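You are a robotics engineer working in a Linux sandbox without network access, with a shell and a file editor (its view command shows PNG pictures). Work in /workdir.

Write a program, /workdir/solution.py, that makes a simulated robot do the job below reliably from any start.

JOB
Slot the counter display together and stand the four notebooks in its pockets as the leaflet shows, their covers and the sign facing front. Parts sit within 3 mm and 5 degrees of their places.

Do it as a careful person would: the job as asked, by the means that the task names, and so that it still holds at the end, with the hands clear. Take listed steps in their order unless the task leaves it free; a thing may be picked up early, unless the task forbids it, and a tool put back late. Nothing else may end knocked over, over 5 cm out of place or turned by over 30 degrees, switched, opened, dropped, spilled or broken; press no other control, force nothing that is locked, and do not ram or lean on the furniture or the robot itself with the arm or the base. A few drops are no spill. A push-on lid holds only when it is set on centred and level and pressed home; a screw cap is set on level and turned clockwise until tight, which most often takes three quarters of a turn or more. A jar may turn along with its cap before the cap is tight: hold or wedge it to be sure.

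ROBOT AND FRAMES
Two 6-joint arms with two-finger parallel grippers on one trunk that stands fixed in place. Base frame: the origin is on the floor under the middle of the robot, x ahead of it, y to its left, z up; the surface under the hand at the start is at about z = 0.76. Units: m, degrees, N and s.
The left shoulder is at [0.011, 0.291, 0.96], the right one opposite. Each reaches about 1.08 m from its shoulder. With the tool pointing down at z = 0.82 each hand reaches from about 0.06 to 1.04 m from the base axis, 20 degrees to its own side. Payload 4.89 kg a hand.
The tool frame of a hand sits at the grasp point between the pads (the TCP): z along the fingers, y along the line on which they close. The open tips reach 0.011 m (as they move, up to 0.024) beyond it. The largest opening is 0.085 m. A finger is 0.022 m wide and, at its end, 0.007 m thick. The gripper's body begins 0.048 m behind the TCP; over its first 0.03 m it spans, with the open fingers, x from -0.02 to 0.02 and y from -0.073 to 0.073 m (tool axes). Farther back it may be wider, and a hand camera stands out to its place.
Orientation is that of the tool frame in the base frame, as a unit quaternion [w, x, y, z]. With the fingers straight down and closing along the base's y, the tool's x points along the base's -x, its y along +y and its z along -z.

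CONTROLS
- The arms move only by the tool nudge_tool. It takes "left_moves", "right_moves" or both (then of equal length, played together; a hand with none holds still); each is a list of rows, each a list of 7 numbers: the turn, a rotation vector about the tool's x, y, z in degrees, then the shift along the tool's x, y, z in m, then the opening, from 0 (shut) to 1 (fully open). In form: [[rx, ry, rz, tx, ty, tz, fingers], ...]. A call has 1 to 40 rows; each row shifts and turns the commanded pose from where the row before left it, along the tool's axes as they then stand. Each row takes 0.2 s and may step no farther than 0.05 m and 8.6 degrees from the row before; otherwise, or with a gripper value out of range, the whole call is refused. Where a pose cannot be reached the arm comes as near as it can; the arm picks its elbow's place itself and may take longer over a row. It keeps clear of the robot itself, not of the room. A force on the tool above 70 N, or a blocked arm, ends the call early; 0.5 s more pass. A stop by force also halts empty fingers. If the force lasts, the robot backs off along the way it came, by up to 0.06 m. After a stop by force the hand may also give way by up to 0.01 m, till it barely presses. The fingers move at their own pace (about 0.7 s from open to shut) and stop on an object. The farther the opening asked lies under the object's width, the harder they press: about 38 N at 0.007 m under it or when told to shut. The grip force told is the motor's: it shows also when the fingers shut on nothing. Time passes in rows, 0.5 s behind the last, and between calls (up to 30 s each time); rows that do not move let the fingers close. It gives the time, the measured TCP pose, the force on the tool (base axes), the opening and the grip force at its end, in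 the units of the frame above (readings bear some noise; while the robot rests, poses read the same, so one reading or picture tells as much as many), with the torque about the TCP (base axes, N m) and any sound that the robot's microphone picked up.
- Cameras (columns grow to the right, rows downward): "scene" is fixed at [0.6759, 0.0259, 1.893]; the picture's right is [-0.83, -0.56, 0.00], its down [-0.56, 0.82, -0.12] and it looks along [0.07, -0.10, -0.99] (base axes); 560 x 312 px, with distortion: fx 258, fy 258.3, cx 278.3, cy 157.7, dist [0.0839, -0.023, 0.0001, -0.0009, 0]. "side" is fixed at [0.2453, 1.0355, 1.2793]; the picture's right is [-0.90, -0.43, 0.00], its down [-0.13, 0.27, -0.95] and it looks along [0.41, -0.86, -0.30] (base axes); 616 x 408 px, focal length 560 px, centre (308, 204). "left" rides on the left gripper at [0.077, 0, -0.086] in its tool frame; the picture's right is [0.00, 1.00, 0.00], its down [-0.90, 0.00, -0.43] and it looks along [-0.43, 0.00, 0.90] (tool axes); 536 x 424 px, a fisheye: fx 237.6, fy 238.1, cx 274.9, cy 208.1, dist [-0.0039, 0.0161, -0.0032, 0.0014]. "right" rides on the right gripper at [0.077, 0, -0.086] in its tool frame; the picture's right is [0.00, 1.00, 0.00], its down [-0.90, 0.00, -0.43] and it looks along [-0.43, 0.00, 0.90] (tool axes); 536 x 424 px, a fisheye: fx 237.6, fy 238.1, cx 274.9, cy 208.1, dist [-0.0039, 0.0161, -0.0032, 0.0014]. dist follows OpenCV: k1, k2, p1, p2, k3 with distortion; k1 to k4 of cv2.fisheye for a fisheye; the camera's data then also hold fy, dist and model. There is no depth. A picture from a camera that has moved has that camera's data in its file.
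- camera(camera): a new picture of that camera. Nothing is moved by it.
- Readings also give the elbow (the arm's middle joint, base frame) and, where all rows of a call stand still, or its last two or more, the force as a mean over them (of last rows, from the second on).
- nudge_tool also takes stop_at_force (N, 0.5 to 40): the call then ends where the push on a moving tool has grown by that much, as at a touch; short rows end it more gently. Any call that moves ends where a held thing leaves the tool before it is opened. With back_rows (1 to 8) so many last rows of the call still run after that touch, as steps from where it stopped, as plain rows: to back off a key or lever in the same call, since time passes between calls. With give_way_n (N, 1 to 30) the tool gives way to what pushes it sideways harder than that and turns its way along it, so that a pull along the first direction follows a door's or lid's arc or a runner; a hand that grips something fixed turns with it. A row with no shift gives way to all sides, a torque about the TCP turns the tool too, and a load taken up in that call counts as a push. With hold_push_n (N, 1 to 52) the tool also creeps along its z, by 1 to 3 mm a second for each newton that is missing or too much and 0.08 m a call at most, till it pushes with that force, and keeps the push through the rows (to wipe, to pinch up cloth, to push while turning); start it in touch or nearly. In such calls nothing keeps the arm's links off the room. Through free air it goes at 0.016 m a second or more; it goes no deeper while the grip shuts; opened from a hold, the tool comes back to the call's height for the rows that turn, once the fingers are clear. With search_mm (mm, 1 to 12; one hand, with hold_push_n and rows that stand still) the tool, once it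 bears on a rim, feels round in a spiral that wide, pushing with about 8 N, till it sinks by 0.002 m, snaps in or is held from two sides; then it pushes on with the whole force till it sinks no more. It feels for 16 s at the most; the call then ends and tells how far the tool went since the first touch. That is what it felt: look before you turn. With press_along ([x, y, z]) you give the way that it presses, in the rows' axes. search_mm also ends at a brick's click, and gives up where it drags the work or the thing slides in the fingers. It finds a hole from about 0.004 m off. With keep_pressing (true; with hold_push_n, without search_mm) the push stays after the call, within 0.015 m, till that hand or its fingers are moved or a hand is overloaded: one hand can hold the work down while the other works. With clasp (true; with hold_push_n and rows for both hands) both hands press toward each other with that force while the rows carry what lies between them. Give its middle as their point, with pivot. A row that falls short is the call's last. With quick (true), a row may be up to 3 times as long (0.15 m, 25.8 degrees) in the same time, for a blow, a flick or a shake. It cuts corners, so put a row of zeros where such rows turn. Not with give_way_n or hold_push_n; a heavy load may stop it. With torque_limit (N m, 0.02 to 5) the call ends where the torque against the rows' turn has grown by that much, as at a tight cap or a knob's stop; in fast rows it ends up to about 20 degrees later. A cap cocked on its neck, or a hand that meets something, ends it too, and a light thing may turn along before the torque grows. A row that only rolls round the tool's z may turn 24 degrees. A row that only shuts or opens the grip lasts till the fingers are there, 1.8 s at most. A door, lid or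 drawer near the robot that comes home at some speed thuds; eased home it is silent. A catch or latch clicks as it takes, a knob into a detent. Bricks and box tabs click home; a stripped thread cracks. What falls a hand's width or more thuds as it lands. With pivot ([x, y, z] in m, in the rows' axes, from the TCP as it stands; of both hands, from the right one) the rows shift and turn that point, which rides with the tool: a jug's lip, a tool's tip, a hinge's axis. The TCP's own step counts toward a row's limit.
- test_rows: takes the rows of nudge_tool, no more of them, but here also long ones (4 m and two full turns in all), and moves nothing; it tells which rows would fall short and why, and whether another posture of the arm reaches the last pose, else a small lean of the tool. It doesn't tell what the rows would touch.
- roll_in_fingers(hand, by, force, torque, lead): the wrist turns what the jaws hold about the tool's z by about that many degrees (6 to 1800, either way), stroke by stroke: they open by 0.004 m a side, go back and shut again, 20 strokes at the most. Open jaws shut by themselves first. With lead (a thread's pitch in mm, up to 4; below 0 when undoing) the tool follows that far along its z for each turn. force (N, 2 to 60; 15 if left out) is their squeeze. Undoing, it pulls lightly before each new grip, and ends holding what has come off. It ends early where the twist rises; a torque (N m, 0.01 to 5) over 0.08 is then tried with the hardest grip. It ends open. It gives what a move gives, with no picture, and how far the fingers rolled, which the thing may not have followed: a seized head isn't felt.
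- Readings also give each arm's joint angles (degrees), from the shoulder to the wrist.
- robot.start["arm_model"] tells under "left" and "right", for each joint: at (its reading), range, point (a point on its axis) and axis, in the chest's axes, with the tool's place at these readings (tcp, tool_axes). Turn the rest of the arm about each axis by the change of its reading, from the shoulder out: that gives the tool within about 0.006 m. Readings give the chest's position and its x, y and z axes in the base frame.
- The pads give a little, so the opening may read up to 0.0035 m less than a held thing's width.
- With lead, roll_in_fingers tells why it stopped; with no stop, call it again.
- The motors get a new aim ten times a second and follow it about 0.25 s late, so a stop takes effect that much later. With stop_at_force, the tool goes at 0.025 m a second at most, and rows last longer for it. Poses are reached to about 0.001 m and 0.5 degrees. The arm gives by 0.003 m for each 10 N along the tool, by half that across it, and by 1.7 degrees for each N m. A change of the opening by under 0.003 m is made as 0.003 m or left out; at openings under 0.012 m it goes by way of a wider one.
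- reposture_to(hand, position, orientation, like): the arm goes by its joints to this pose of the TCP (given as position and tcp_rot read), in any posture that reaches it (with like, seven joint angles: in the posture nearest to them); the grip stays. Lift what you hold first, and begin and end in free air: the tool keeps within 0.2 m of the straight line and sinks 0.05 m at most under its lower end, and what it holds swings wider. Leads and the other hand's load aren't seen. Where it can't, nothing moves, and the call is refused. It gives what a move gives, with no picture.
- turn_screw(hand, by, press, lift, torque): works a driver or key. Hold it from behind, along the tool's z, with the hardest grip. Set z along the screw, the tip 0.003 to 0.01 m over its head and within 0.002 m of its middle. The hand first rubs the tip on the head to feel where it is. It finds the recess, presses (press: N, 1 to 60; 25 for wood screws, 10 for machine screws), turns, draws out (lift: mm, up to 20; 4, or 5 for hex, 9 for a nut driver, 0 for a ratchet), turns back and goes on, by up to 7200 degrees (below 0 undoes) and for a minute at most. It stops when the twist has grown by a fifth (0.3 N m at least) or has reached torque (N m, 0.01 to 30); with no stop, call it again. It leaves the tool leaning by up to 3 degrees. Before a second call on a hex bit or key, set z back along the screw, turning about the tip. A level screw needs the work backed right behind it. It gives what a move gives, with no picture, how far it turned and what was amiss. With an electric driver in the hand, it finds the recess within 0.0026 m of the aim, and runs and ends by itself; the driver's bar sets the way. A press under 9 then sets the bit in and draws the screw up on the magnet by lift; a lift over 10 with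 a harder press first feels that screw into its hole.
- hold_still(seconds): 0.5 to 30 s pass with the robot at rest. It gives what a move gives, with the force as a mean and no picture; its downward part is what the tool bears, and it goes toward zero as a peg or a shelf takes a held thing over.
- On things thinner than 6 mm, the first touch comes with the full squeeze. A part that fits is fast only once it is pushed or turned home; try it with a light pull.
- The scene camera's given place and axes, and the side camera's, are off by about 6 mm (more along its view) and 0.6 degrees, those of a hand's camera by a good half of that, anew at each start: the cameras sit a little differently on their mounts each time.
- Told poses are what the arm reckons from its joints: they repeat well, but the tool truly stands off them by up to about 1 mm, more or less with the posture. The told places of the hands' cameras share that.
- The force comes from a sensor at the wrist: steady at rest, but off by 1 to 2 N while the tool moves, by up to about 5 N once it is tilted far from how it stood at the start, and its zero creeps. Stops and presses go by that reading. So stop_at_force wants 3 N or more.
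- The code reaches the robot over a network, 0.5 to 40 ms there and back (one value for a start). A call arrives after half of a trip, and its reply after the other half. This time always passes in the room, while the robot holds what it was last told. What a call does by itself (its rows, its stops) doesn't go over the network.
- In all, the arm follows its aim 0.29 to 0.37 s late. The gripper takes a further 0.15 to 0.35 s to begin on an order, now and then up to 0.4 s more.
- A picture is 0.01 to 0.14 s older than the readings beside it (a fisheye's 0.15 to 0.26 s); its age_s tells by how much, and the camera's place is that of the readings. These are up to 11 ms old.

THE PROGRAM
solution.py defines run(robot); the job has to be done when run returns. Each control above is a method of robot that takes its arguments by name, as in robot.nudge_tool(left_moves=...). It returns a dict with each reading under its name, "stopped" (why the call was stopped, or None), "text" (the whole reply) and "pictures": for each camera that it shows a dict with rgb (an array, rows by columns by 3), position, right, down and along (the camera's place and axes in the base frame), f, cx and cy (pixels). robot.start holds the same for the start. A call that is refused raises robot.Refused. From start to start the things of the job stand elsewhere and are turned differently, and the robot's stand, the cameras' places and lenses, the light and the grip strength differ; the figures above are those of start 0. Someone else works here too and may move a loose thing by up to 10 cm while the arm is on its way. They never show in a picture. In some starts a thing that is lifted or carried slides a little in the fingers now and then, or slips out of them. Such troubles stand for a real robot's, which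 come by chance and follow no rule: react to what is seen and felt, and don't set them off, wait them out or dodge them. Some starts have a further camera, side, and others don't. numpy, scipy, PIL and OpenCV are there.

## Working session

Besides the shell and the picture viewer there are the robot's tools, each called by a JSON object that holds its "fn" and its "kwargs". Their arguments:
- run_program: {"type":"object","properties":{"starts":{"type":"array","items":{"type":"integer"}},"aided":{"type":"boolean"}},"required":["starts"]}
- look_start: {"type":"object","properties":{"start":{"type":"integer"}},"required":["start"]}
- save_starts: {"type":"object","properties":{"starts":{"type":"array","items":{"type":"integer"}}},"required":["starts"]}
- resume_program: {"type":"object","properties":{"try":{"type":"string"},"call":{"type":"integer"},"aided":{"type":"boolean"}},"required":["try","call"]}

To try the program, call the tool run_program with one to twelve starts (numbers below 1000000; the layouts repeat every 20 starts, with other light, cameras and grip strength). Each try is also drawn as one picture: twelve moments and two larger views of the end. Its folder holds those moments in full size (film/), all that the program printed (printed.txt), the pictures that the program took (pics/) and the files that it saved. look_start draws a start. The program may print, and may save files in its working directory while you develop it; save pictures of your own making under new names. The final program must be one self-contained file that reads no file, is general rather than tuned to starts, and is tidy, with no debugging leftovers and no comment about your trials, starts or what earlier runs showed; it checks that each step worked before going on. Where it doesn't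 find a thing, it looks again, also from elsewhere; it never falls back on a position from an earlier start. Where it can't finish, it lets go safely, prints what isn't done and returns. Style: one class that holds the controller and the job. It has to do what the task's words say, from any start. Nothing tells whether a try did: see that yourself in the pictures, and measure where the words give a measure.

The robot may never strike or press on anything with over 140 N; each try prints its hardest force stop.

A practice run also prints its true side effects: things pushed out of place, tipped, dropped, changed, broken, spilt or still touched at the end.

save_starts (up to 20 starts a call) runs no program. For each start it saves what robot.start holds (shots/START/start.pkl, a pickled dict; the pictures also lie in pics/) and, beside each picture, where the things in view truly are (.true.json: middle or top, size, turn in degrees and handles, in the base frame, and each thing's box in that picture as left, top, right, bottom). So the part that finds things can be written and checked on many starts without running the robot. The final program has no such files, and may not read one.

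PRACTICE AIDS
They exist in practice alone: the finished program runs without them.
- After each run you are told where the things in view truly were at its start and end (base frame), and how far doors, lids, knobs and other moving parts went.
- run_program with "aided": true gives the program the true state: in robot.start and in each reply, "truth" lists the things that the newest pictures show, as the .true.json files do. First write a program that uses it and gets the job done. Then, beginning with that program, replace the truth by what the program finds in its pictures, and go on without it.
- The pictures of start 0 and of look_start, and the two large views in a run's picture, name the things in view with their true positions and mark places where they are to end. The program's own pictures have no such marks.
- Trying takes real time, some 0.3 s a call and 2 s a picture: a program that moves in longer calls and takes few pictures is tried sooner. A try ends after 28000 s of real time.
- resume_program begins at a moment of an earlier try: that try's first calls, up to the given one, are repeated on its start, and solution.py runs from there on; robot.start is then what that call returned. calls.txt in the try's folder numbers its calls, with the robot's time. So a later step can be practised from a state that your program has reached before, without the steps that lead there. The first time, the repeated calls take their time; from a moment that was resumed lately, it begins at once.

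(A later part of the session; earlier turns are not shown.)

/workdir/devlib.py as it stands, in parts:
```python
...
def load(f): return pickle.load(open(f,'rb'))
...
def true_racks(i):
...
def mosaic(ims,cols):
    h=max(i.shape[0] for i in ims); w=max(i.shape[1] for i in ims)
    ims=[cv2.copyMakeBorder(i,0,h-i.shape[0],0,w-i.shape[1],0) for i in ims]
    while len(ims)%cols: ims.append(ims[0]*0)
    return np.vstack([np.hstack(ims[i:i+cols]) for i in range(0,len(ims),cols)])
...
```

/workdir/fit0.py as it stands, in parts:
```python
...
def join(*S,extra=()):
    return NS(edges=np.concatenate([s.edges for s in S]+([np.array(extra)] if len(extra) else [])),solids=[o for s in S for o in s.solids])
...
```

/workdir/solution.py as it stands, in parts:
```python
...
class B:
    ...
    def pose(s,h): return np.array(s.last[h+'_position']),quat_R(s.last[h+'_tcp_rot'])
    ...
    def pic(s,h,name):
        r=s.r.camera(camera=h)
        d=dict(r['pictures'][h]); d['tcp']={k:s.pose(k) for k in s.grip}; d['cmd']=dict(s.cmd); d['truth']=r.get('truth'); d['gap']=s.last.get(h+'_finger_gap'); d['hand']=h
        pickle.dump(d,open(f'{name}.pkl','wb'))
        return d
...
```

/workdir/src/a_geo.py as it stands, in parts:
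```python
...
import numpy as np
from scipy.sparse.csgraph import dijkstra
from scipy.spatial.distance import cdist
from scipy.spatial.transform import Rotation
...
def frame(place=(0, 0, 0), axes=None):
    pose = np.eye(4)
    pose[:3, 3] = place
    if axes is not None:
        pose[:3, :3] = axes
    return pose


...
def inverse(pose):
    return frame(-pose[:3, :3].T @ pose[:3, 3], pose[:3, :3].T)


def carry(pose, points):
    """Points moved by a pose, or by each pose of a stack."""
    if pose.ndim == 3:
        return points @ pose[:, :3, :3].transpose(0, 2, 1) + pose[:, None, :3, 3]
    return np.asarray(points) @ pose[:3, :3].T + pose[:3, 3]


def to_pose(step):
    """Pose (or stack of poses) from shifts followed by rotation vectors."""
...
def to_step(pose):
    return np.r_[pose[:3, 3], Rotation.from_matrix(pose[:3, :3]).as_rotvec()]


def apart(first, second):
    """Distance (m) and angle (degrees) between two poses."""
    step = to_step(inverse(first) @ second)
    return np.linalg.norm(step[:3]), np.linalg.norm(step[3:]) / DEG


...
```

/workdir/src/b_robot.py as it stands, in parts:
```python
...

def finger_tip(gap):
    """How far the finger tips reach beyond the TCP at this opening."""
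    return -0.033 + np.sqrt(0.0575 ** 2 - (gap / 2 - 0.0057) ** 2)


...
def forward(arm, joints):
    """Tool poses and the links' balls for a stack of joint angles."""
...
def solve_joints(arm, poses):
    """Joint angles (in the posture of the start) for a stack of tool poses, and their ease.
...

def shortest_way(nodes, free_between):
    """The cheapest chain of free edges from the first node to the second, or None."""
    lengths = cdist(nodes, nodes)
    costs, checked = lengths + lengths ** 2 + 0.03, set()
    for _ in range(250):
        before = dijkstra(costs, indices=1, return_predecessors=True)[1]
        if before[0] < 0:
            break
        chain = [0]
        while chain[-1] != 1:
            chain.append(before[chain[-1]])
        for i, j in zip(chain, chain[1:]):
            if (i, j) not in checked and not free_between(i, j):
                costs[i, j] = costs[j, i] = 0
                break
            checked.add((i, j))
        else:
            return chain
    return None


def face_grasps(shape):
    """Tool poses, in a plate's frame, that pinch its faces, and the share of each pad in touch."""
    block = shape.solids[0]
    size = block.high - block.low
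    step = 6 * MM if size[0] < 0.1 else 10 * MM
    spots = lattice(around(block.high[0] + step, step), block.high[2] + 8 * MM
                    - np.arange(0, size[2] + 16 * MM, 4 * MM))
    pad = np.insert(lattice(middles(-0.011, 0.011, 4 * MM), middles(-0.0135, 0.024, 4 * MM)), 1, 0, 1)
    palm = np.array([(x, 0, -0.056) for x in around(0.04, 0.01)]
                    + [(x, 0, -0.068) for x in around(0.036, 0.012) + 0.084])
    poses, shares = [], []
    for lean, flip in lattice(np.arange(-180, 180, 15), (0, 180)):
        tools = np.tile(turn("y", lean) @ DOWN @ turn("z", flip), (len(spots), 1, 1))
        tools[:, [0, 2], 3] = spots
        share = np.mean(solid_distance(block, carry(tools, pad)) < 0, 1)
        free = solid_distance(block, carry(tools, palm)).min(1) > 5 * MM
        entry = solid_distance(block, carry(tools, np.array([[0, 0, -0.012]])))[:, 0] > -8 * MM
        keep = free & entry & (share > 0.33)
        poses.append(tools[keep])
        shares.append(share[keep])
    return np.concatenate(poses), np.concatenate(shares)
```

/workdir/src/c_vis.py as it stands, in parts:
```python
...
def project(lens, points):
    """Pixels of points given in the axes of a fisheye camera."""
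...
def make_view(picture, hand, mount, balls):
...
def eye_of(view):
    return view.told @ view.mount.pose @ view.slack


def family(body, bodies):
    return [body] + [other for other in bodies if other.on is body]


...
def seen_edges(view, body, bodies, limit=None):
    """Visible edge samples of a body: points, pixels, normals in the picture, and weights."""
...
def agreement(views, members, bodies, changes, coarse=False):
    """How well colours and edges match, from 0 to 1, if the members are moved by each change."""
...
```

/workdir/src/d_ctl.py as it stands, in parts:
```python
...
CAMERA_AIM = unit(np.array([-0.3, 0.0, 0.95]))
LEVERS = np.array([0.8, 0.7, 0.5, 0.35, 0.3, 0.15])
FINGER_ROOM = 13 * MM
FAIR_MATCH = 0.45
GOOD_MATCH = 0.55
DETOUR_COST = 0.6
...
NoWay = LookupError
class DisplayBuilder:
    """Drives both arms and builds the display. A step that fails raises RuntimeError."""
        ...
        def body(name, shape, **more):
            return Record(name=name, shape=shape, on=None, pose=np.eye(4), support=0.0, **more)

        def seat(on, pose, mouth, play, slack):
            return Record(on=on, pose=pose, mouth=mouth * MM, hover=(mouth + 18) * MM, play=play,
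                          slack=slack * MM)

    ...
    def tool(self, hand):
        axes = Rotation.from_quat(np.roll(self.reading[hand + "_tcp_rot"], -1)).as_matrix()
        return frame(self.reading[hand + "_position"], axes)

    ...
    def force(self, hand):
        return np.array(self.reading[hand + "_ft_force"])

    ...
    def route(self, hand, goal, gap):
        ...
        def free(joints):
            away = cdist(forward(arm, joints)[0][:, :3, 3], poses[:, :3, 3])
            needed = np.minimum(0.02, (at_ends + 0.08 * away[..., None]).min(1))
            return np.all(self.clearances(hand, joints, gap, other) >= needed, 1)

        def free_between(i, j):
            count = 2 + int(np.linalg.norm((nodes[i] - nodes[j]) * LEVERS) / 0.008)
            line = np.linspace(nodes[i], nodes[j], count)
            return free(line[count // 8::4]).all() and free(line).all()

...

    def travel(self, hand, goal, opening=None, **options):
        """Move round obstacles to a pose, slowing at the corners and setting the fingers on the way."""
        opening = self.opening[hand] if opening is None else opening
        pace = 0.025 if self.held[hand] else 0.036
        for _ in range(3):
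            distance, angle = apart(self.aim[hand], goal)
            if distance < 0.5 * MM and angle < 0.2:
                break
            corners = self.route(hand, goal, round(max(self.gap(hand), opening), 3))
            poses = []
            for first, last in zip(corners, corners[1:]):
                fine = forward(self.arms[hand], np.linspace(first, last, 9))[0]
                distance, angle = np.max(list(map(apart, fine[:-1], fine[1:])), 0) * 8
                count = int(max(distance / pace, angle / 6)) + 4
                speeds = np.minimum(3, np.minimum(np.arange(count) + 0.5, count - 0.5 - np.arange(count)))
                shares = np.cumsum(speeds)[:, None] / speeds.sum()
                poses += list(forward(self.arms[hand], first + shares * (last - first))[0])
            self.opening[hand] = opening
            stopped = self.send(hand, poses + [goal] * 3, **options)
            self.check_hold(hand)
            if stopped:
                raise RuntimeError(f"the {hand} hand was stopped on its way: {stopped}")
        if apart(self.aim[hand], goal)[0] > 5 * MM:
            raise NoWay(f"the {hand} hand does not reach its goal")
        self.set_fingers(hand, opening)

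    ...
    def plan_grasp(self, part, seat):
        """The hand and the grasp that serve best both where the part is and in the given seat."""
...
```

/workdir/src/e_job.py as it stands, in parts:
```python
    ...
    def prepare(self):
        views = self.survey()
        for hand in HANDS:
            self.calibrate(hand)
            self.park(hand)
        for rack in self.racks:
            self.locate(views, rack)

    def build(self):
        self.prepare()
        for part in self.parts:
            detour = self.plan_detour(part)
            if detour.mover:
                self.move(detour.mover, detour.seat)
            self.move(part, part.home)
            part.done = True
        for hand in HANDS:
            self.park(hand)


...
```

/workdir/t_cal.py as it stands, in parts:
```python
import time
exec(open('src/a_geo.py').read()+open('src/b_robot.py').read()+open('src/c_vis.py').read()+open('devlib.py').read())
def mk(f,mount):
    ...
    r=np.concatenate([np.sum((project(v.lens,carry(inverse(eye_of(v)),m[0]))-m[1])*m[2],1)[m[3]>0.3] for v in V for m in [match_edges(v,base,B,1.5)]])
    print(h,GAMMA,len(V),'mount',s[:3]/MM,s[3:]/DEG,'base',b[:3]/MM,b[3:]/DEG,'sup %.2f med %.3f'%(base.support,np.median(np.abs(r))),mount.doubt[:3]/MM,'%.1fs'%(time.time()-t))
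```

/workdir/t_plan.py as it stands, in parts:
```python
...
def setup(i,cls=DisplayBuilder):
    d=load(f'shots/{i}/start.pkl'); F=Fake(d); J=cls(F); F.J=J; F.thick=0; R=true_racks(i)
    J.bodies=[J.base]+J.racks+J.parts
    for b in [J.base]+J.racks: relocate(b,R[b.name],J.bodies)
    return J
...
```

```bash
cd /workdir; python3 - <<'E'
s=open('src/b_robot.py').read()
a=s.index('def shortest_way'); b=s.index('def face_grasps')
s=s[:a]+'''def find_way(start, goal, samples, free_between):
    """Corners of a free way between two sets of joint angles, grown from both ends; or None."""
    trees = [[start]], [[goal]]
    for sample in samples:
        chains = [min(tree, key=lambda chain: np.linalg.norm((chain[-1] - sample) * LEVERS))
                  for tree in trees]
        linked = [free_between(chain[-1], sample) for chain in chains]
        if all(linked):
            way = chains[0] + [sample] + chains[1][::-1]
            for i in 2 * list(range(len(way) - 2, 0, -1)):
                if i < len(way) - 1 and free_between(way[i - 1], way[i + 1]):
                    del way[i]
            return way
        for tree, chain, link in zip(trees, chains, linked):
            if link:
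                tree.append(chain + [sample])
    return None


'''+s[b:]
s=s.replace("def finger_tip(gap):","LEVERS = np.array([0.8, 0.7, 0.5, 0.35, 0.3, 0.15])\n\n\ndef finger_tip(gap):")
open('src/b_robot.py','w').write(s)
s=open('src/a_geo.py').read()
s=s.replace("from scipy.sparse.csgraph import dijkstra\n","")
open('src/a_geo.py','w').write(s)
s=open('src/d_ctl.py').read()
s=s.replace("LEVERS = np.array([0.8, 0.7, 0.5, 0.35, 0.3, 0.15])\n","")
a=s.index('        def free_between(i, j):'); b=s.index('    def travel(')
s=s[:a]+'''        def free_between(first, last):
            line = np.linspace(first, last, 2 + int(np.linalg.norm((first - last) * LEVERS) / 0.008))
            return free(line[len(line) // 8::4]).all() and free(line).all()

        def samples(count=60):
            chance = np.random.default_rng(0)
            for size in (0.5, 0.8, 1, 0.3) * 4:
                share = np.clip(chance.uniform(-0.5, 1.5, (count, 1)), 0, 1)
                tools = forward(arm, ends[0] + share * (ends[1] - ends[0]))[0]
                ways = chance.normal((-0.04, 0, 0.1), (0.1, 0.14, 0.07), (count, 3))
                tools[:, :3, 3] += size * ways * (chance.random((count, 3)) < (0.5, 0.5, 0.9))
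                turns = size * chance.normal(0, 0.3, (count, 3)) * (chance.random((count, 1)) < 0.3)
                joints, ease = solve_joints(arm, tools @ to_pose(np.c_[0 * turns, turns]))
                yield from joints[(ease > 8) & free(joints)]

        way = list(ends) if free_between(*ends) else find_way(*ends, samples(), free_between)
        if way is None:
            raise NoWay(f"the {hand} hand finds no free way")
        return way

'''+s[b:]
open('src/d_ctl.py','w').write(s)
E
export OMP_NUM_THREADS=1 OPENBLAS_NUM_THREADS=1; (timeout 550 python3 -u t_plan.py 0 1 2 3 4 5 6 7 8 9 > /tmp/a.txt 2>&1 &  timeout 550 python3 -u t_plan.py 10 11 12 13 14 15 16 17 18 19 > /tmp/b.txt 2>&1; wait); cat /tmp/a.txt /tmp/b.txt | sed 's/^\([0-9]* \[[^]]*\]\).*\(\[sign\|L-110\)/\1 ... \2/'
```

```text
0 [ 0.85 -0.08] ... L-110,3/45 c1.8| R0,0/0f c0.1| R0,-7/-15f c0.2| R0,0/-15 c0.5| R0,0/-30 c0.6| L-100,-60/45 c1.0| calls 165 rows 2192 ease 14 11s
1 [ 0.75 -0.03] ... [sign L0,-47/0f c0.3] L0,3/0 c0.6| R0,-7/0f c0.1| R0,-7/0f c0.1| R0,0/0f c0.2| R0,0/0f c0.2| L-10,-36/15 c0.3| calls 182 rows 2353 ease 14 13s
2 [ 0.8  -0.08] ... [sign L0,-47/0 c0.1] L-30,3/15 c1.0| R0,0/0f c0.1| R0,0/0f c0.1| R0,0/0f c0.3| R0,0/-15f c0.5| R10,-11/-30f c0.6| calls 181 rows 2351 ease 8 14s
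3 [0.75 0.02] ... [sign L0,-47/0f c0.3] L0,3/0 c0.6| R0,0/0 c0.1| R0,-11/0f c0.1| R0,0/0 c0.3| R12,0/0f c0.8| L-30,-47/0 c0.2| calls 182 rows 2465 ease 11 18s
4 [0.8  0.07] ... [sign L0,-47/0f c0.2] L0,3/0f c0.6| R0,-7/-15f c0.2| R0,-4/-30f c0.3| R0,0/-30f c0.6| R0,0/-45 c0.8| L0,-19/30f c0.3| calls 183 rows 2447 ease 13 17s
5 [ 0.8  -0.03] ... [sign L0,0/0 c0.0] L-50,3/0 c0.8| R0,0/0 c0.1| R0,-11/0 c0.6| R0,0/0 c0.3| [orange notebook R0,-23/45 c1.0] R0,0/-30 c0.6| L0,-4/45f c0.6| calls 196 rows 2464 ease 9 17s
6 [0.75 0.02] ... [sign L0,0/0 c0.1] L0,3/0 c0.6| R0,-7/0f c0.1| R0,-11/0f c0.1| R0,0/0f c0.3| R0,0/-15f c0.5| L-30,-47/0 c0.2| calls 181 rows 2252 ease 11 14s
7 [0.7  0.12] ... [sign L0,-47/0f c0.1] L0,3/0 c0.6| R0,0/0f c0.1| R0,-4/-15f c0.2| R0,0/0f c0.2| R0,0/-15f c0.6| L0,0/0f c0.1| calls 183 rows 2392 ease 12 17s
8 [0.85 0.12] ... [sign L0,0/0 c0.1] L-10,3/0 c0.6| R0,-7/-30f c0.4| R6,-4/-45 c1.0| R0,0/-45f c0.7| [orange notebook R0,0/0f c0.1] L0,0/45 c0.9| L0,-4/45f c0.6| calls 196 rows 2560 ease 16 17s
9 [ 0.75 -0.03] ... [sign L0,0/0 c0.0] L0,3/0 c0.6| R0,0/0f c0.1| R0,0/0f c0.1| R0,0/0f c0.3| R0,0/0f c0.3| L-10,-36/15 c0.3| calls 181 rows 2215 ease 12 14s
10 [0.8  0.02] ... [sign L0,0/0 c0.0] L0,3/0 c0.6| R0,0/0 c0.1| R0,-7/-15f c0.3| R0,0/-15 c0.5| R0,0/-30 c0.6| L-20,-19/30 c0.4| calls 181 rows 2310 ease 16 13s
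11 [ 0.75 -0.03] ... [sign L0,0/0 c0.0] L0,3/0 c0.6| R0,0/0 c0.1| R0,0/0f c0.1| R0,0/0 c0.3| R0,0/0f c0.3| L-10,-36/15 c0.3| calls 182 rows 2336 ease 13 16s
12 [0.75 0.07] ... [sign L0,-47/0f c0.3] L0,3/0 c0.6| R0,0/0f c0.1| R0,-4/-15f c0.2| R0,0/0f c0.3| R0,0/-30f c0.6| L0,-32/0 c0.1| calls 181 rows 2397 ease 21 18s
13 [0.7  0.12] ... [sign L0,0/0 c0.1] L0,3/0 c0.6| R0,0/0f c0.1| R0,-4/-15f c0.2| R0,0/0f c0.2| R0,0/-15f c0.6| L0,0/0 c0.1| calls 181 rows 2265 ease 31 16s
14 [0.75 0.02] ... [sign L0,-47/0f c0.2] L0,3/0f c0.6| R0,0/0f c0.1| R0,-7/0f c0.1| R0,0/0f c0.2| R0,0/-15f c0.5| L0,-36/15f c0.2| calls 181 rows 2346 ease 24 16s
15 [0.75 0.02] ... [sign L0,-47/0f c0.2] L0,3/0 c0.6| R0,0/0f c0.1| R0,-11/0f c0.1| R0,0/0f c0.3| R0,0/-15f c0.5| L0,-11/15f c0.2| calls 182 rows 2401 ease 10 16s
16 [0.85 0.07] ... [sign L0,-47/0 c0.1] L-60,3/0 c0.8| R0,-4/-30 c0.4| R0,-4/-45 c0.6| R0,0/-45 c0.7| R-30,0/-45 c2.0| L0,-4/45f c0.8| calls 180 rows 2340 ease 10 15s
17 [0.7  0.12] ... [sign L0,-47/0f c0.2] L0,3/0f c0.6| R0,0/0f c0.0| R0,-4/-15f c0.2| R0,0/0f c0.2| R0,0/-15f c0.6| L0,0/0f c0.1| calls 181 rows 2354 ease 30 16s
18 [0.8  0.02] ... [sign L0,0/0 c0.1] L0,3/0 c0.6| R0,-7/0f c0.1| R0,-7/-15f c0.2| R0,0/-15f c0.5| R0,0/-30f c0.6| L-10,-19/30f c0.4| calls 180 rows 2305 ease 22 16s
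19 [ 0.8  -0.03] ... [sign L0,0/0 c0.3] L-50,3/0 c0.8| R0,0/0 c0.1| R0,-4/-15 c0.2| R0,0/0 c0.3| R0,0/-30 c0.6| L0,-4/45f c0.5| calls 181 rows 2338 ease 13 17s
```

```bash
cd /workdir; df -h . | tail -1; ls runs runs/004_start9 | head -50; ls runs/004_start9/pics | head -8; du -sh runs/004_start9/*/; head -12 runs/004_start9/calls.txt | cut -c1-200; tail -20 runs/004_start9/printed.txt | cut -c1-250
```

```text
/dev/vda        252G  1.5G   80G   2% /
runs:
002_start9
003_start9
004_start9

runs/004_start9:
cal_left_12.pkl
cal_left_13.pkl
cal_left_14.pkl
cal_left_15.pkl
cal_left_16.pkl
cal_left_17.pkl
cal_left_18.pkl
cal_left_19.pkl
cal_left_20.pkl
cal_left_21.pkl
cal_left_22.pkl
cal_left_23.pkl
cal_right_00.pkl
cal_right_01.pkl
cal_right_02.pkl
cal_right_03.pkl
cal_right_04.pkl
cal_right_05.pkl
cal_right_06.pkl
cal_right_07.pkl
cal_right_08.pkl
cal_right_09.pkl
cal_right_10.pkl
cal_right_11.pkl
calls.txt
ch_face0.pkl
ch_face1.pkl
ch_face2.pkl
ch_grip.pkl
ch_open.pkl
ch_up.pkl
film
film.png
low_face0.pkl
low_face1.pkl
low_face2.pkl
low_open.pkl
low_up.pkl
med_face0.pkl
med_face1.pkl
med_face2.pkl
med_open.pkl
med_up.pkl
pics
000_left.json
000_left.png
000_right.json
000_right.png
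000_scene.json
000_scene.png
000_side.json
000_side.png
2.5M	runs/004_start9/film/
16M	runs/004_start9/pics/
1 3.1 s nudge_tool
2 4.6 s hold_still
3 7.8 s nudge_tool
4 7.8 s camera
5 9.6 s nudge_tool
6 9.6 s camera
7 12.3 s nudge_tool
8 12.3 s camera
9 14.7 s nudge_tool
10 14.7 s camera
11 17.4 s nudge_tool
12 17.4 s camera
go left [0.739 0.285 0.953] err [0.4 0.2 0. ] [-0.1   0.05  0.05] None F [0.1, -0.2, -1.0] T [0.03, 0.01, 0.0] gap 0.0041 37.2 []
go left [0.739 0.285 0.873] err [-0.4 -0.5 21.9] [-0.05 -0.1   0.05] stopped in row 4 (left hand): the force on the tool changed by as much as was asked; the commanded pose now lies on the row's line, as far along as the tool got F [-1.0, -1.0, -0.2]
go left [0.7386 0.2845 0.8949] err [ 0.5  0.3 -0.5] [ 0.2  -0.11 -0.1 ] None F [-1.5, -1.9, -0.3] T [0.09, -0.11, -0.03] gap 0.0209 0.1 []
go left [0.739 0.285 1.1  ] err [1.3 0.2 0. ] [0. 0. 0.] None F [0.0, 0.3, -0.2] T [-0.04, -0.01, 0.01] gap 0.0209 0.0 []
go left [0.781 0.314 1.1  ] err [ 1.6  0.3 -0.1] [0.06 0.36 0.05] None F [0.1, 0.1, 0.1] T [-0.02, 0.01, 0.01] gap 0.0209 0.0 []
go left [0.781 0.314 1.033] err [1.  0.6 0.1] [0.06 0.36 0.05] None F [0.1, 0.0, -0.1] T [0.0, 0.01, 0.03] gap 0.0209 0.0 []
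go left [0.781 0.314 0.993] err [1.5 1.  6.3] [-0.1   0.05 -0.05] None F [1.0, 2.5, 13.7] T [-0.12, 0.12, 0.0] gap 0.0276 13.2 []
go left [0.781 0.314 0.993] err [1.6 1.  6.4] [-0.1   0.05 -0.31] stopped in row 1 (left hand): the held thing left the tool; the commanded pose is now the measured one F [0.4, 0.1, 0.9] T [-0.04, 0.07, 0.02] gap 0.0276 27.0 ['stopped in row 1 (left 
go left [0.7826 0.315  1.0794] err [ 0.3  0.  -0.5] [0. 0. 0.] None F [0.4, 0.0, -0.4] T [0.01, 0.05, 0.0] gap 0.0276 26.7 []
go left [0.55 0.15 1.1 ] err [ 0.4  0.5 -0.1] [0. 0. 0.] None F [0.5, 0.4, -0.1] T [-0.04, 0.08, 0.01] gap 0.0276 27.0 []
go left [0.5 0.1 1.1] err [0.4 0.3 0.1] [-0.03  0.11 -0.04] None F [-0.4, -0.2, -1.3] T [-0.09, -0.04, 0.03] gap 0.0276 28.0 []
go right [ 0.516  -0.1009  1.1418] err [0.8 1.6 0.2] [ 0.34  0.06 -0.22] None F [-3.6, 0.9, -0.7] T [-0.01, -0.33, -0.34] gap 0.0209 0.0 []
go right [ 0.4466 -0.0818  1.006 ] err [0.7 2.2 0.5] [ 0.34  0.06 -0.22] None F [-4.0, 0.6, -0.4] T [-0.02, -0.38, -0.36] gap 0.0209 0.0 []
go right [ 0.6066 -0.0818  1.006 ] err [ 0.6  2.5 -0. ] [ 0.34  0.06 -0.22] None F [-3.6, 0.6, 0.0] T [-0.03, -0.36, -0.35] gap 0.0209 0.0 []
go right [ 0.5  -0.35  1.15] err [ 0.9  1.8 -1.5] [ 0.23  0.   -0.46] None F [-0.6, 0.6, 0.2] T [-0.07, -0.07, -0.03] gap 0.0209 0.0 []
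go left [0.55 0.15 1.1 ] err [ 1.   0.  -0.2] [-0.05 -0.1  -0.05] None F [0.1, 0.2, 0.0] T [-0.04, -0.01, 0.01] gap 0.0276 27.5 []
go left [0.781 0.314 1.073] err [ 0.7  0.5 -1.4] [-0.05 -0.1  -0.05] None F [0.1, 0.3, -0.1] T [-0.06, 0.01, 0.02] gap 0.0276 26.9 []
go left [0.781 0.314 0.993] err [0.9 0.4 6.7] [ 0.    0.   -0.05] stopped in row 5 (left hand): the force on the tool changed by as much as was asked; the commanded pose now lies on the row's line, as far along as the tool got F [0.2, -0.5, 1.3] T [0
go left [0.7819 0.3144 0.9997] err [ 0.  -0.1  0.7] [-0.1   0.05  0.  ] None F [-0.2, -0.3, 2.4] T [0.02, -0.01, 0.0] gap 0.0271 10.3 []
go left [0.781 0.314 1.1  ] err [-0.1  0.3 -0.3] [0. 0. 0.] None F [0.2, -0.1, 0.0] T [0.02, 0.03, 0.01] gap 0.0209 0.1 []
```

```bash
cd /workdir; cat > src/z_dbg.py <<'E'


# ================================================================ DEBUG APPENDIX (not in the final program)
import os, pickle, time, traceback
np.set_printoptions(precision=2, suppress=True, linewidth=200)
RESUME = None


def all_bodies(J):
    return [J.base] + J.racks + J.parts


def all_seats(J):
    return [s for r in J.racks for s in r.seats] + [p.home for p in J.parts]


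def dump_state(J):
    B, S = all_bodies(J), all_seats(J)
    idx = lambda L, x: next((i for i, y in enumerate(L) if y is x), None)
    return dict(bodies=[dict(pose=b.pose.copy(), on=idx(B, b.on), seat=idx(S, getattr(b, 'seat', None)), done=getattr(b, 'done', None)) for b in B],
                used=[idx(B, b) for b in J.bodies], table=J.table, aim=dict(J.aim), opening=dict(J.opening),
                held={h: v and dict(vars(v), part=idx(B, v.part)) for h, v in J.held.items()},
                mounts={h: m.pose.copy() for h, m in J.mounts.items()},
                reading={k: v for k, v in J.reading.items() if k not in ('pictures', 'truth')})


def load_state(J, d):
    B, S = all_bodies(J), all_seats(J)
    for b, e in zip(B, d['bodies']):
        b.pose, b.on = e['pose'].copy(), None if e['on'] is None else B[e['on']]
        if e['done'] is not None:
            b.seat, b.done = None if e['seat'] is None else S[e['seat']], e['done']
    J.bodies = [B[i] for i in d['used']]
    J.table, J.aim, J.opening, J.reading = d['table'], dict(d['aim']), dict(d['opening']), d['reading']
    J.held = {h: v and Record(**dict(v, part=B[v['part']])) for h, v in d['held'].items()}
    for h in HANDS:
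        J.mounts[h].pose = d['mounts'][h].copy()


def yaw_of(pose):
    return np.degrees(np.arctan2(pose[1, 0], pose[0, 0]))


def mmdeg(pose):
    s = to_step(pose)
    return '%s %s' % (s[:3] / MM, s[3:] / DEG)


class Spy:
    def __init__(self, robot):
        self.robot, self.start, self.Refused, self.n, self.truth, self.t = robot, robot.start, robot.Refused, 0, None, 0

    def __getattr__(self, name):
        def call(**k):
            r = getattr(self.robot, name)(**k)
            self.n += 1
            self.t = r.get('time', self.t)
            if r.get('truth'):
                self.truth = r['truth']
            return r
        return call


class Debug(DisplayBuilder):
    depth, npic, ncase = 0, 0, 0

    def log(self, *a):
        print('[%3d %4.0fs cpu%4.0f]' % (self.robot.n, self.robot.t, time.process_time()), ' ' * self.depth, *a, flush=True)

    def case(self, kind, state, **more):
        self.ncase += 1
        pickle.dump(dict(kind=kind, before=state, after=dump_state(self), **more), open('case_%03d_%s.pkl' % (self.ncase, kind), 'wb'))

    def look(self, hand):
        view = super().look(hand)
        self.npic += 1
        view.index = self.npic
        lens = dict(view.lens, rgb=cv2.imencode('.png', view.lens['rgb'])[1])
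        pickle.dump(dict(lens=lens, hand=hand, balls=view.balls, truth=self.robot.truth), open('view_%03d.pkl' % self.npic, 'wb'))
        return view

    def send(self, hand, poses, **options):
        r = super().send(hand, poses, **options)
        e = inverse(poses[-1]) @ self.tool(hand)
        d, a = apart(poses[-1], self.tool(hand))
        lines = [l for l in self.reading['text'].split('\n') if l.split(':')[0] not in self.reading and l.strip()]
        if r or d > 2.5 * MM or a > 0.8 or lines:
            self.log('  send', hand, len(poses), options, 'err', mmdeg(e), 'F', self.force(hand), 'gap %.1f' % (self.gap(hand) / MM), 'q', self.joints(hand) / DEG, (r or '')[:70], [l[:200] for l in lines if not r or r not in l])
        return r

    def versus(self, body):
        if not self.robot.truth:
            return ''
        key = body.name.replace('rack', 'holder').split()
        c = carry(body.pose, (body.shape.low + body.shape.high) / 2)
        T = [t for t in self.robot.truth if key[-1] in t['name'] and (key[0] in t['name'] or key[-1] == 'cheek') and ('holder' in t['name']) == ('holder' in key)]
        if not T:
            return ''
        t = min(T, key=lambda t: np.linalg.norm(c - t['centre']))
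        return 'vs truth %s yaw %.1f tilt %s' % ((c - t['centre']) / MM, (yaw_of(body.pose) - t['yaw'] + 45) % 90 - 45, t.get('tilt'))

    def find(self, views, body, near=None):
        s = dump_state(self)
        r = super().find(views, body, near)
        self.case('find', s, views=[v.index for v in views], body=body.name, near=near)
        self.log('find', body.name, 'score %.2f' % r, body.pose[:3, 3] / MM, '%.1f' % yaw_of(body.pose), self.versus(body), 'case', self.ncase)
        return r

    def locate(self, views, body):
        s, p = dump_state(self), body.pose
        r = super().locate(views, body)
        self.case('locate', s, views=[v.index for v in views], body=body.name)
        m = family(body, self.bodies)
        self.log('locate', body.name, r, 'agree', agreement(views, m, self.bodies, np.eye(4)[None])[:, 0], 'sup', np.array([b.support for b in m]), 'moved', mmdeg(inverse(p) @ body.pose), self.versus(body), 'case', self.ncase)
        return r

    def calibrate(self, hand):
        s, n = dump_state(self), self.npic
        try:
            super().calibrate(hand)
        finally:
            self.case('calibrate', s, views=list(range(n + 1, self.npic + 1)), hand=hand)
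            self.log('calibrate', hand, mmdeg(self.mounts[hand].pose), 'base', self.base.pose[:3, 3] / MM, 'sup %.2f' % self.base.support, self.versus(self.base), 'case', self.ncase)

    def measure_hold(self, hand, seat):
        s, n, hold = dump_state(self), self.npic, self.held[hand]
        p, b = hold.pose, seat.on.pose
        try:
            super().measure_hold(hand, seat)
        finally:
            self.case('hold', s, views=list(range(n + 1, self.npic + 1)), hand=hand, seat=[i for i, x in enumerate(all_seats(self)) if x is seat][0])
            part = hold.part
            self.log('hold', part.name, 'vs seat', mmdeg(inverse(seat.on.pose @ seat.pose) @ part.pose), '| in hand', mmdeg(inverse(p) @ hold.pose), '| holder', mmdeg(inverse(b) @ seat.on.pose), 'sup %.2f %.2f' % (part.support, seat.on.support), 'case', self.ncase)

    def lower(self, hand, seat, force):
        f = self.force(hand)
        r = super().lower(hand, seat, force)
        self.log('lower', force, 'height %.1f' % (r / MM), 'dF', self.force(hand) - f)
        return r

    def seated(self, views, part):
        s = dump_state(self)
        r = super().seated(views, part)
        self.case('seated', s, views=[v.index for v in views], body=part.name)
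        self.log('seated', part.name, r, mmdeg(inverse(part.seat.on.pose @ part.seat.pose) @ part.pose), 'sup %.2f' % part.support, self.versus(part), 'case', self.ncase)
        return r

    def move(self, part, seat):
        pickle.dump(dump_state(self), open('state_%03d.pkl' % self.robot.n, 'wb'))
        plan = self.plan_grasp(part, seat)
        g = getattr(plan, 'grasp', np.eye(4))
        self.log('=== MOVE', part.name, 'to', seat.on.name, getattr(plan, 'hand', None), 'x %d z %d lean %d flip %d cost %.2f' % (g[0, 3] / MM, (g[2, 3] - part.shape.high[2]) / MM, round(np.degrees(np.arctan2(g[0, 2], -g[2, 2]))), g[1, 1] < 0, plan.cost))
        try:
            return super().move(part, seat)
        except Exception as e:
            self.log('!!! FAIL', repr(e))
            raise

    def prepare(self):
        if RESUME:
            r = self.reading
            load_state(self, pickle.loads(RESUME))
            self.reading = {**self.reading, **r}
        else:
            super().prepare()


def run(robot):
    J = Debug(Spy(robot))
    pickle.dump({k: v for k, v in robot.start.items()}, open('start.pkl', 'wb'))
    try:
        J.build()
    except Exception:
        print(traceback.format_exc())
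        pickle.dump(dump_state(J), open('state_end.pkl', 'wb'))
    J.log('END')
E
cat > build.py <<'E'
import sys,glob,pickle
core=''.join(open(f).read() for f in sorted(glob.glob('/workdir/src/[a-y]_*.py')))
if len(sys.argv)>1 and sys.argv[1]=='final': out=core
else:
    dbg=open('/workdir/src/z_dbg.py').read()
    if len(sys.argv)>1: dbg=dbg.replace('RESUME = None','RESUME = '+repr(open(sys.argv[1],'rb').read()))
    out=core+dbg
compile(out,'solution.py','exec'); open('/workdir/solution.py','w').write(out); print(len(out.splitlines()),'lines')
E
sed -i 's/^        for part in self.parts:\n            detour/X/' src/e_job.py; python3 - <<'E'
s=open('/workdir/src/e_job.py').read()
s=s.replace("        for part in self.parts:\n            detour","        for part in self.parts:\n            if part.done:\n                continue\n            detour")
open('/workdir/src/e_job.py','w').write(s)
E
cat > replay.py <<'E'
import sys,glob,os
exec(''.join(open(f).read() for f in sorted(glob.glob('/workdir/src/[a-z]_*.py')))+open('/workdir/devlib.py').read())
_J={}
def rundir(r): return r if '/' in r else sorted(glob.glob('/workdir/runs/%s*'%r))[-1]
def builder(run):
    if run not in _J: _J[run]=DisplayBuilder(Record(start=load(rundir(run)+'/start.pkl')))
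    return _J[run]
def get_view(J,run,i):
    d=load(rundir(run)+'/view_%03d.pkl'%i); lens=dict(d['lens'],rgb=cv2.imdecode(d['lens']['rgb'],1))
    v=make_view(lens,d['hand'],J.mounts[d['hand']],d['balls']); v.truth=d['truth']; v.index=i; return v
def get_case(run,n,when='before'):
    c=load(glob.glob(rundir(run)+'/case_%03d_*.pkl'%n)[0]); J=builder(run); load_state(J,c[when])
    return J,c,[get_view(J,run,i) for i in c['views']]
def named(J,n): return next(b for b in all_bodies(J) if b.name==n)
def overlay(v,J,scale=2,crop=None,bodies=None,rot=True):
    im=cv2.resize(v.lens['rgb'][...,::-1],None,fx=scale,fy=scale,interpolation=cv2.INTER_CUBIC)
    for b in (J.bodies if bodies is None else bodies):
        for p in seen_edges(v,b,J.bodies)[1]:
            cv2.circle(im,tuple(np.round(((p+0.5)*scale-0.5)*8).astype(int)),6,(0,0,255) if b.on is not None else (0,200,0),-1,cv2.LINE_AA,3)
    if crop is not None:
        c=project(v.lens,carry(inverse(eye_of(v)),crop[0]))*scale; r=crop[1]*scale
        im=cv2.getRectSubPix(im,(int(2*r),int(2*r)),tuple(map(float,c)))
    return im[::-1,::-1] if rot else im
if __name__=='__main__':
    run=sys.argv[1]; ims=[]
    for n in sys.argv[2:]:
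        J,c,V=get_case(run,int(n),'after'); ims+=[overlay(v,J,1.5 if len(sys.argv)+len(V)<7 else 1) for v in V]
    cv2.imwrite('/workdir/v/o.png',mosaic(ims,2 if len(ims)<5 else 3))
E
python3 build.py
```

```text
1549 lines
```

{"fn": "run_program", "kwargs": {"starts": [9], "aided": true}}

```text
start 9: the program ran to its end; ended at 23 s after 14 calls; force stops 0; side effects: none; picture: runs/005_start9/film.png
truly, at the start (base frame, m): plywood cheek middle [0.8, -0.2, 0.816], turned -85.0 degrees; plywood cheek middle [0.803, -0.239, 0.816], turned -85.0 degrees; plywood cheek middle [0.806, -0.279, 0.816], turned -85.0 degrees; low cross panel middle [0.657, 0.229, 0.795], turned -56.0 degrees; medium cross panel middle [0.698, 0.257, 0.808], turned -56.0 degrees; tall cross panel middle [0.739, 0.285, 0.82], turned -56.0 degrees; display sign middle [0.778, 0.312, 0.881], turned -56.0 degrees; green display notebook middle [0.749, -0.399, 0.841], turned -88.0 degrees; purple display notebook middle [0.799, -0.397, 0.841], turned -88.0 degrees; red display notebook middle [0.848, -0.395, 0.841], turned -88.0 degrees; orange display notebook middle [0.898, -0.393, 0.841], turned -88.0 degrees; panel holder middle [0.719, 0.271, 0.775], turned -56.0 degrees
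truly, at the end (base frame, m): plywood cheek middle [0.8, -0.2, 0.816], turned -85.0 degrees; plywood cheek middle [0.803, -0.239, 0.816], turned -85.0 degrees; plywood cheek middle [0.806, -0.279, 0.816], turned -85.0 degrees; low cross panel middle [0.657, 0.229, 0.795], turned -56.0 degrees; medium cross panel middle [0.698, 0.257, 0.808], turned -56.0 degrees; tall cross panel middle [0.739, 0.285, 0.82], turned -56.0 degrees; display sign middle [0.778, 0.312, 0.881], turned -56.0 degrees; green display notebook middle [0.749, -0.399, 0.841], turned -88.0 degrees; purple display notebook middle [0.799, -0.397, 0.841], turned -88.0 degrees; red display notebook middle [0.848, -0.395, 0.841], turned -88.0 degrees; orange display notebook middle [0.898, -0.393, 0.841], turned -88.0 degrees
alue encountered in matmul
  way, first, second = (edges[:, i] @ body.pose[:3, :3].T for i in (1, 2, 3))
[  6    8s cpu   2]  find base score 0.00 [nan nan nan] nan  case 1
solution.py:648: RuntimeWarning: overflow encountered in matmul
  relocate(body, changes[scores.argmax()] @ body.pose, bodies)
solution.py:577: RuntimeWarning: invalid value encountered in matmul
  change = pose @ inverse(body.pose)
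solution.py:579: RuntimeWarning: invalid value encountered in matmul
  member.pose = change @ member.pose
[  6    8s cpu   3]  find panel rack score 0.00 [nan nan nan] nan vs truth [nan nan nan] yaw nan tilt 0 case 2
[  6    8s cpu   3]  find notebook rack score 0.00 [nan nan nan] nan  case 3
solution.py:51: RuntimeWarning: invalid value encountered in add
  return np.asarray(points) @ pose[:3, :3].T + pose[:3, 3]
[  6    8s cpu   4]  find cheek rack score 0.00 [nan nan nan] nan vs truth [nan nan nan] yaw nan tilt 0 case 4
solution.py:1015: RuntimeWarning: Mean of empty slice.
  points[pick], poses).mean(1) for view in views)
  ret = um.true_divide(
[ 10   15s cpu   4]  find base score 0.00 [nan nan nan] nan  case 5
[ 10   15s cpu   4]  find panel rack score 0.00 [nan nan nan] nan vs truth [nan nan nan] yaw nan tilt 0 case 6
[ 10   15s cpu   5]  find notebook rack score 0.00 [nan nan nan] nan vs truth [nan nan nan] yaw nan tilt 0 case 7
[ 10   15s cpu   5]  find cheek rack score 0.00 [nan nan nan] nan vs truth [nan nan nan] yaw nan tilt 0 case 8
[ 14   23s cpu   5]  find base score 0.00 [nan nan nan] nan  case 9
[ 14   23s cpu   6]  find panel rack score 0.00 [nan nan nan] nan  case 10
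[ 14   23s cpu   6]  find notebook rack score 0.00 [nan nan nan] nan  case 11
[ 14   23s cpu   6]  find cheek rack score 0.00 [nan nan nan] nan  case 12
Traceback (most recent call last):
  File "solution.py", line 1545, in run
    J.build()
    ~~~~~~~^^
  File "solution.py", line 1359, in build
    self.prepare()
    ~~~~~~~~~~~~^^
  File "solution.py", line 1538, in prepare
    super().prepare()
    ~~~~~~~~~~~~~~~^^
  File "solution.py", line 1351, in prepare
    views = self.survey()
  File "solution.py", line 1085, in survey
    raise RuntimeError("not found: " + ", ".join(body.name for body in missing))
RuntimeError: not found: base, panel rack, notebook rack, cheek rack

[ 14   23s cpu   6]  END
```

```bash
cd /workdir; python3 - <<'E'
s=open('src/a_geo.py').read()
s=s.replace("    return frame(-pose[:3, :3].T @ pose[:3, 3], pose[:3, :3].T)","    return np.linalg.inv(pose)")
open('src/a_geo.py','w').write(s)
E
cat > t_find.py <<'E'
exec(open('replay.py').read().split("if __name__")[0])
run='005'; J=builder(run); R=true_racks(9); ims=[]
for vs in ((1,2),(3,4),(5,6)):
    J.bodies=[]; V=[get_view(J,run,i) for i in vs]
    for b in [J.base]+J.racks:
        J.bodies+=family(b,J.parts); t=time.time(); s=J.find(V,b)
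        print(vs,b.name,'%.2f'%s,agreement(V,family(b,J.bodies),J.bodies,np.eye(4)[None])[:,0],mmdeg(inverse(R[b.name])@b.pose),'%.1fs'%(time.time()-t))
    ims+=[overlay(v,J,1.3) for v in V]
cv2.imwrite('v/o.png',mosaic(ims,2))
E
python3 t_find.py
```

```text
(1, 2) base 0.82 [0.89 0.75] [-4.    2.33  0.  ] [ 0.  0. -0.] 0.4s
(1, 2) panel rack 0.71 [0.88 0.52] [-2.94 -2.43  0.  ] [ 0.    0.   -0.33] 0.8s
(1, 2) notebook rack 0.70 [0.81 0.58] [-7.25 -2.17  0.  ] [0.   0.   1.69] 0.7s
(1, 2) cheek rack 0.70 [0.92 0.48] [-5.92  3.75 -0.  ] [0.   0.   0.66] 0.9s
(3, 4) base 0.79 [0.86 0.7 ] [-4.55  2.85 -0.  ] [0. 0. 1.] 0.4s
(3, 4) panel rack 0.73 [0.88 0.59] [-8.09 -3.01  0.  ] [0.   0.   0.67] 0.7s
(3, 4) notebook rack 0.76 [0.85 0.67] [-5.55 -3.27  0.  ] [0.   0.   1.69] 0.7s
(3, 4) cheek rack 0.68 [0.92 0.43] [-4.55  2.46 -0.  ] [0.   0.   0.66] 0.8s
(5, 6) base 0.81 [0.85 0.78] [-4.  1.  0.] [0. 0. 0.] 0.4s
(5, 6) panel rack 0.75 [0.89 0.6 ] [ 0.54 -4.7   0.  ] [0.   0.   0.67] 0.7s
(5, 6) notebook rack 0.70 [0.82 0.59] [-6.32 -2.98 -0.  ] [0.   0.   0.69] 0.8s
(5, 6) cheek rack 0.68 [0.89 0.47] [-7.68  4.18 -0.  ] [0.   0.   0.66] 1.0s
```

View /workdir/v/o.png

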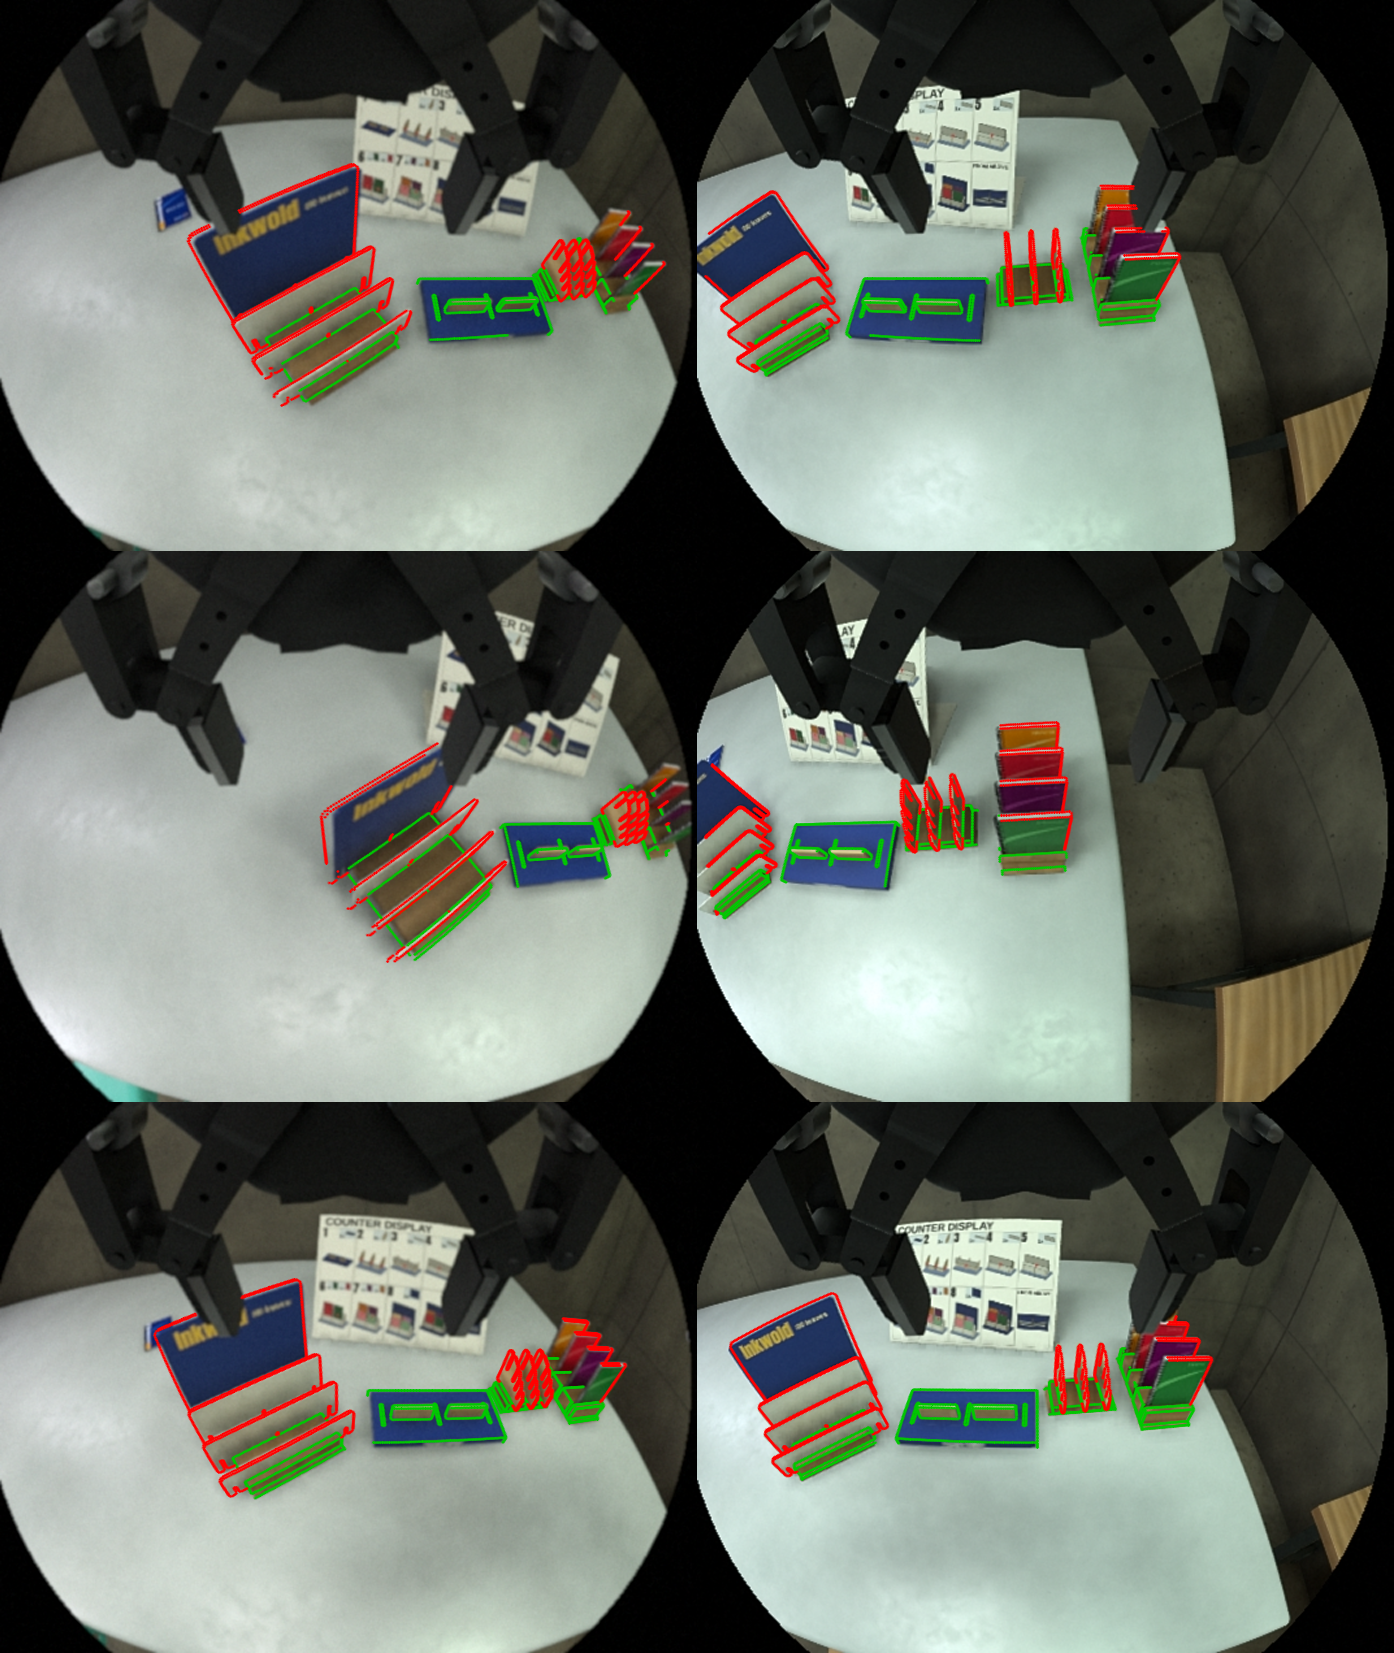

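```bash
cd /workdir; python3 build.py
```

```text
1549 lines
```

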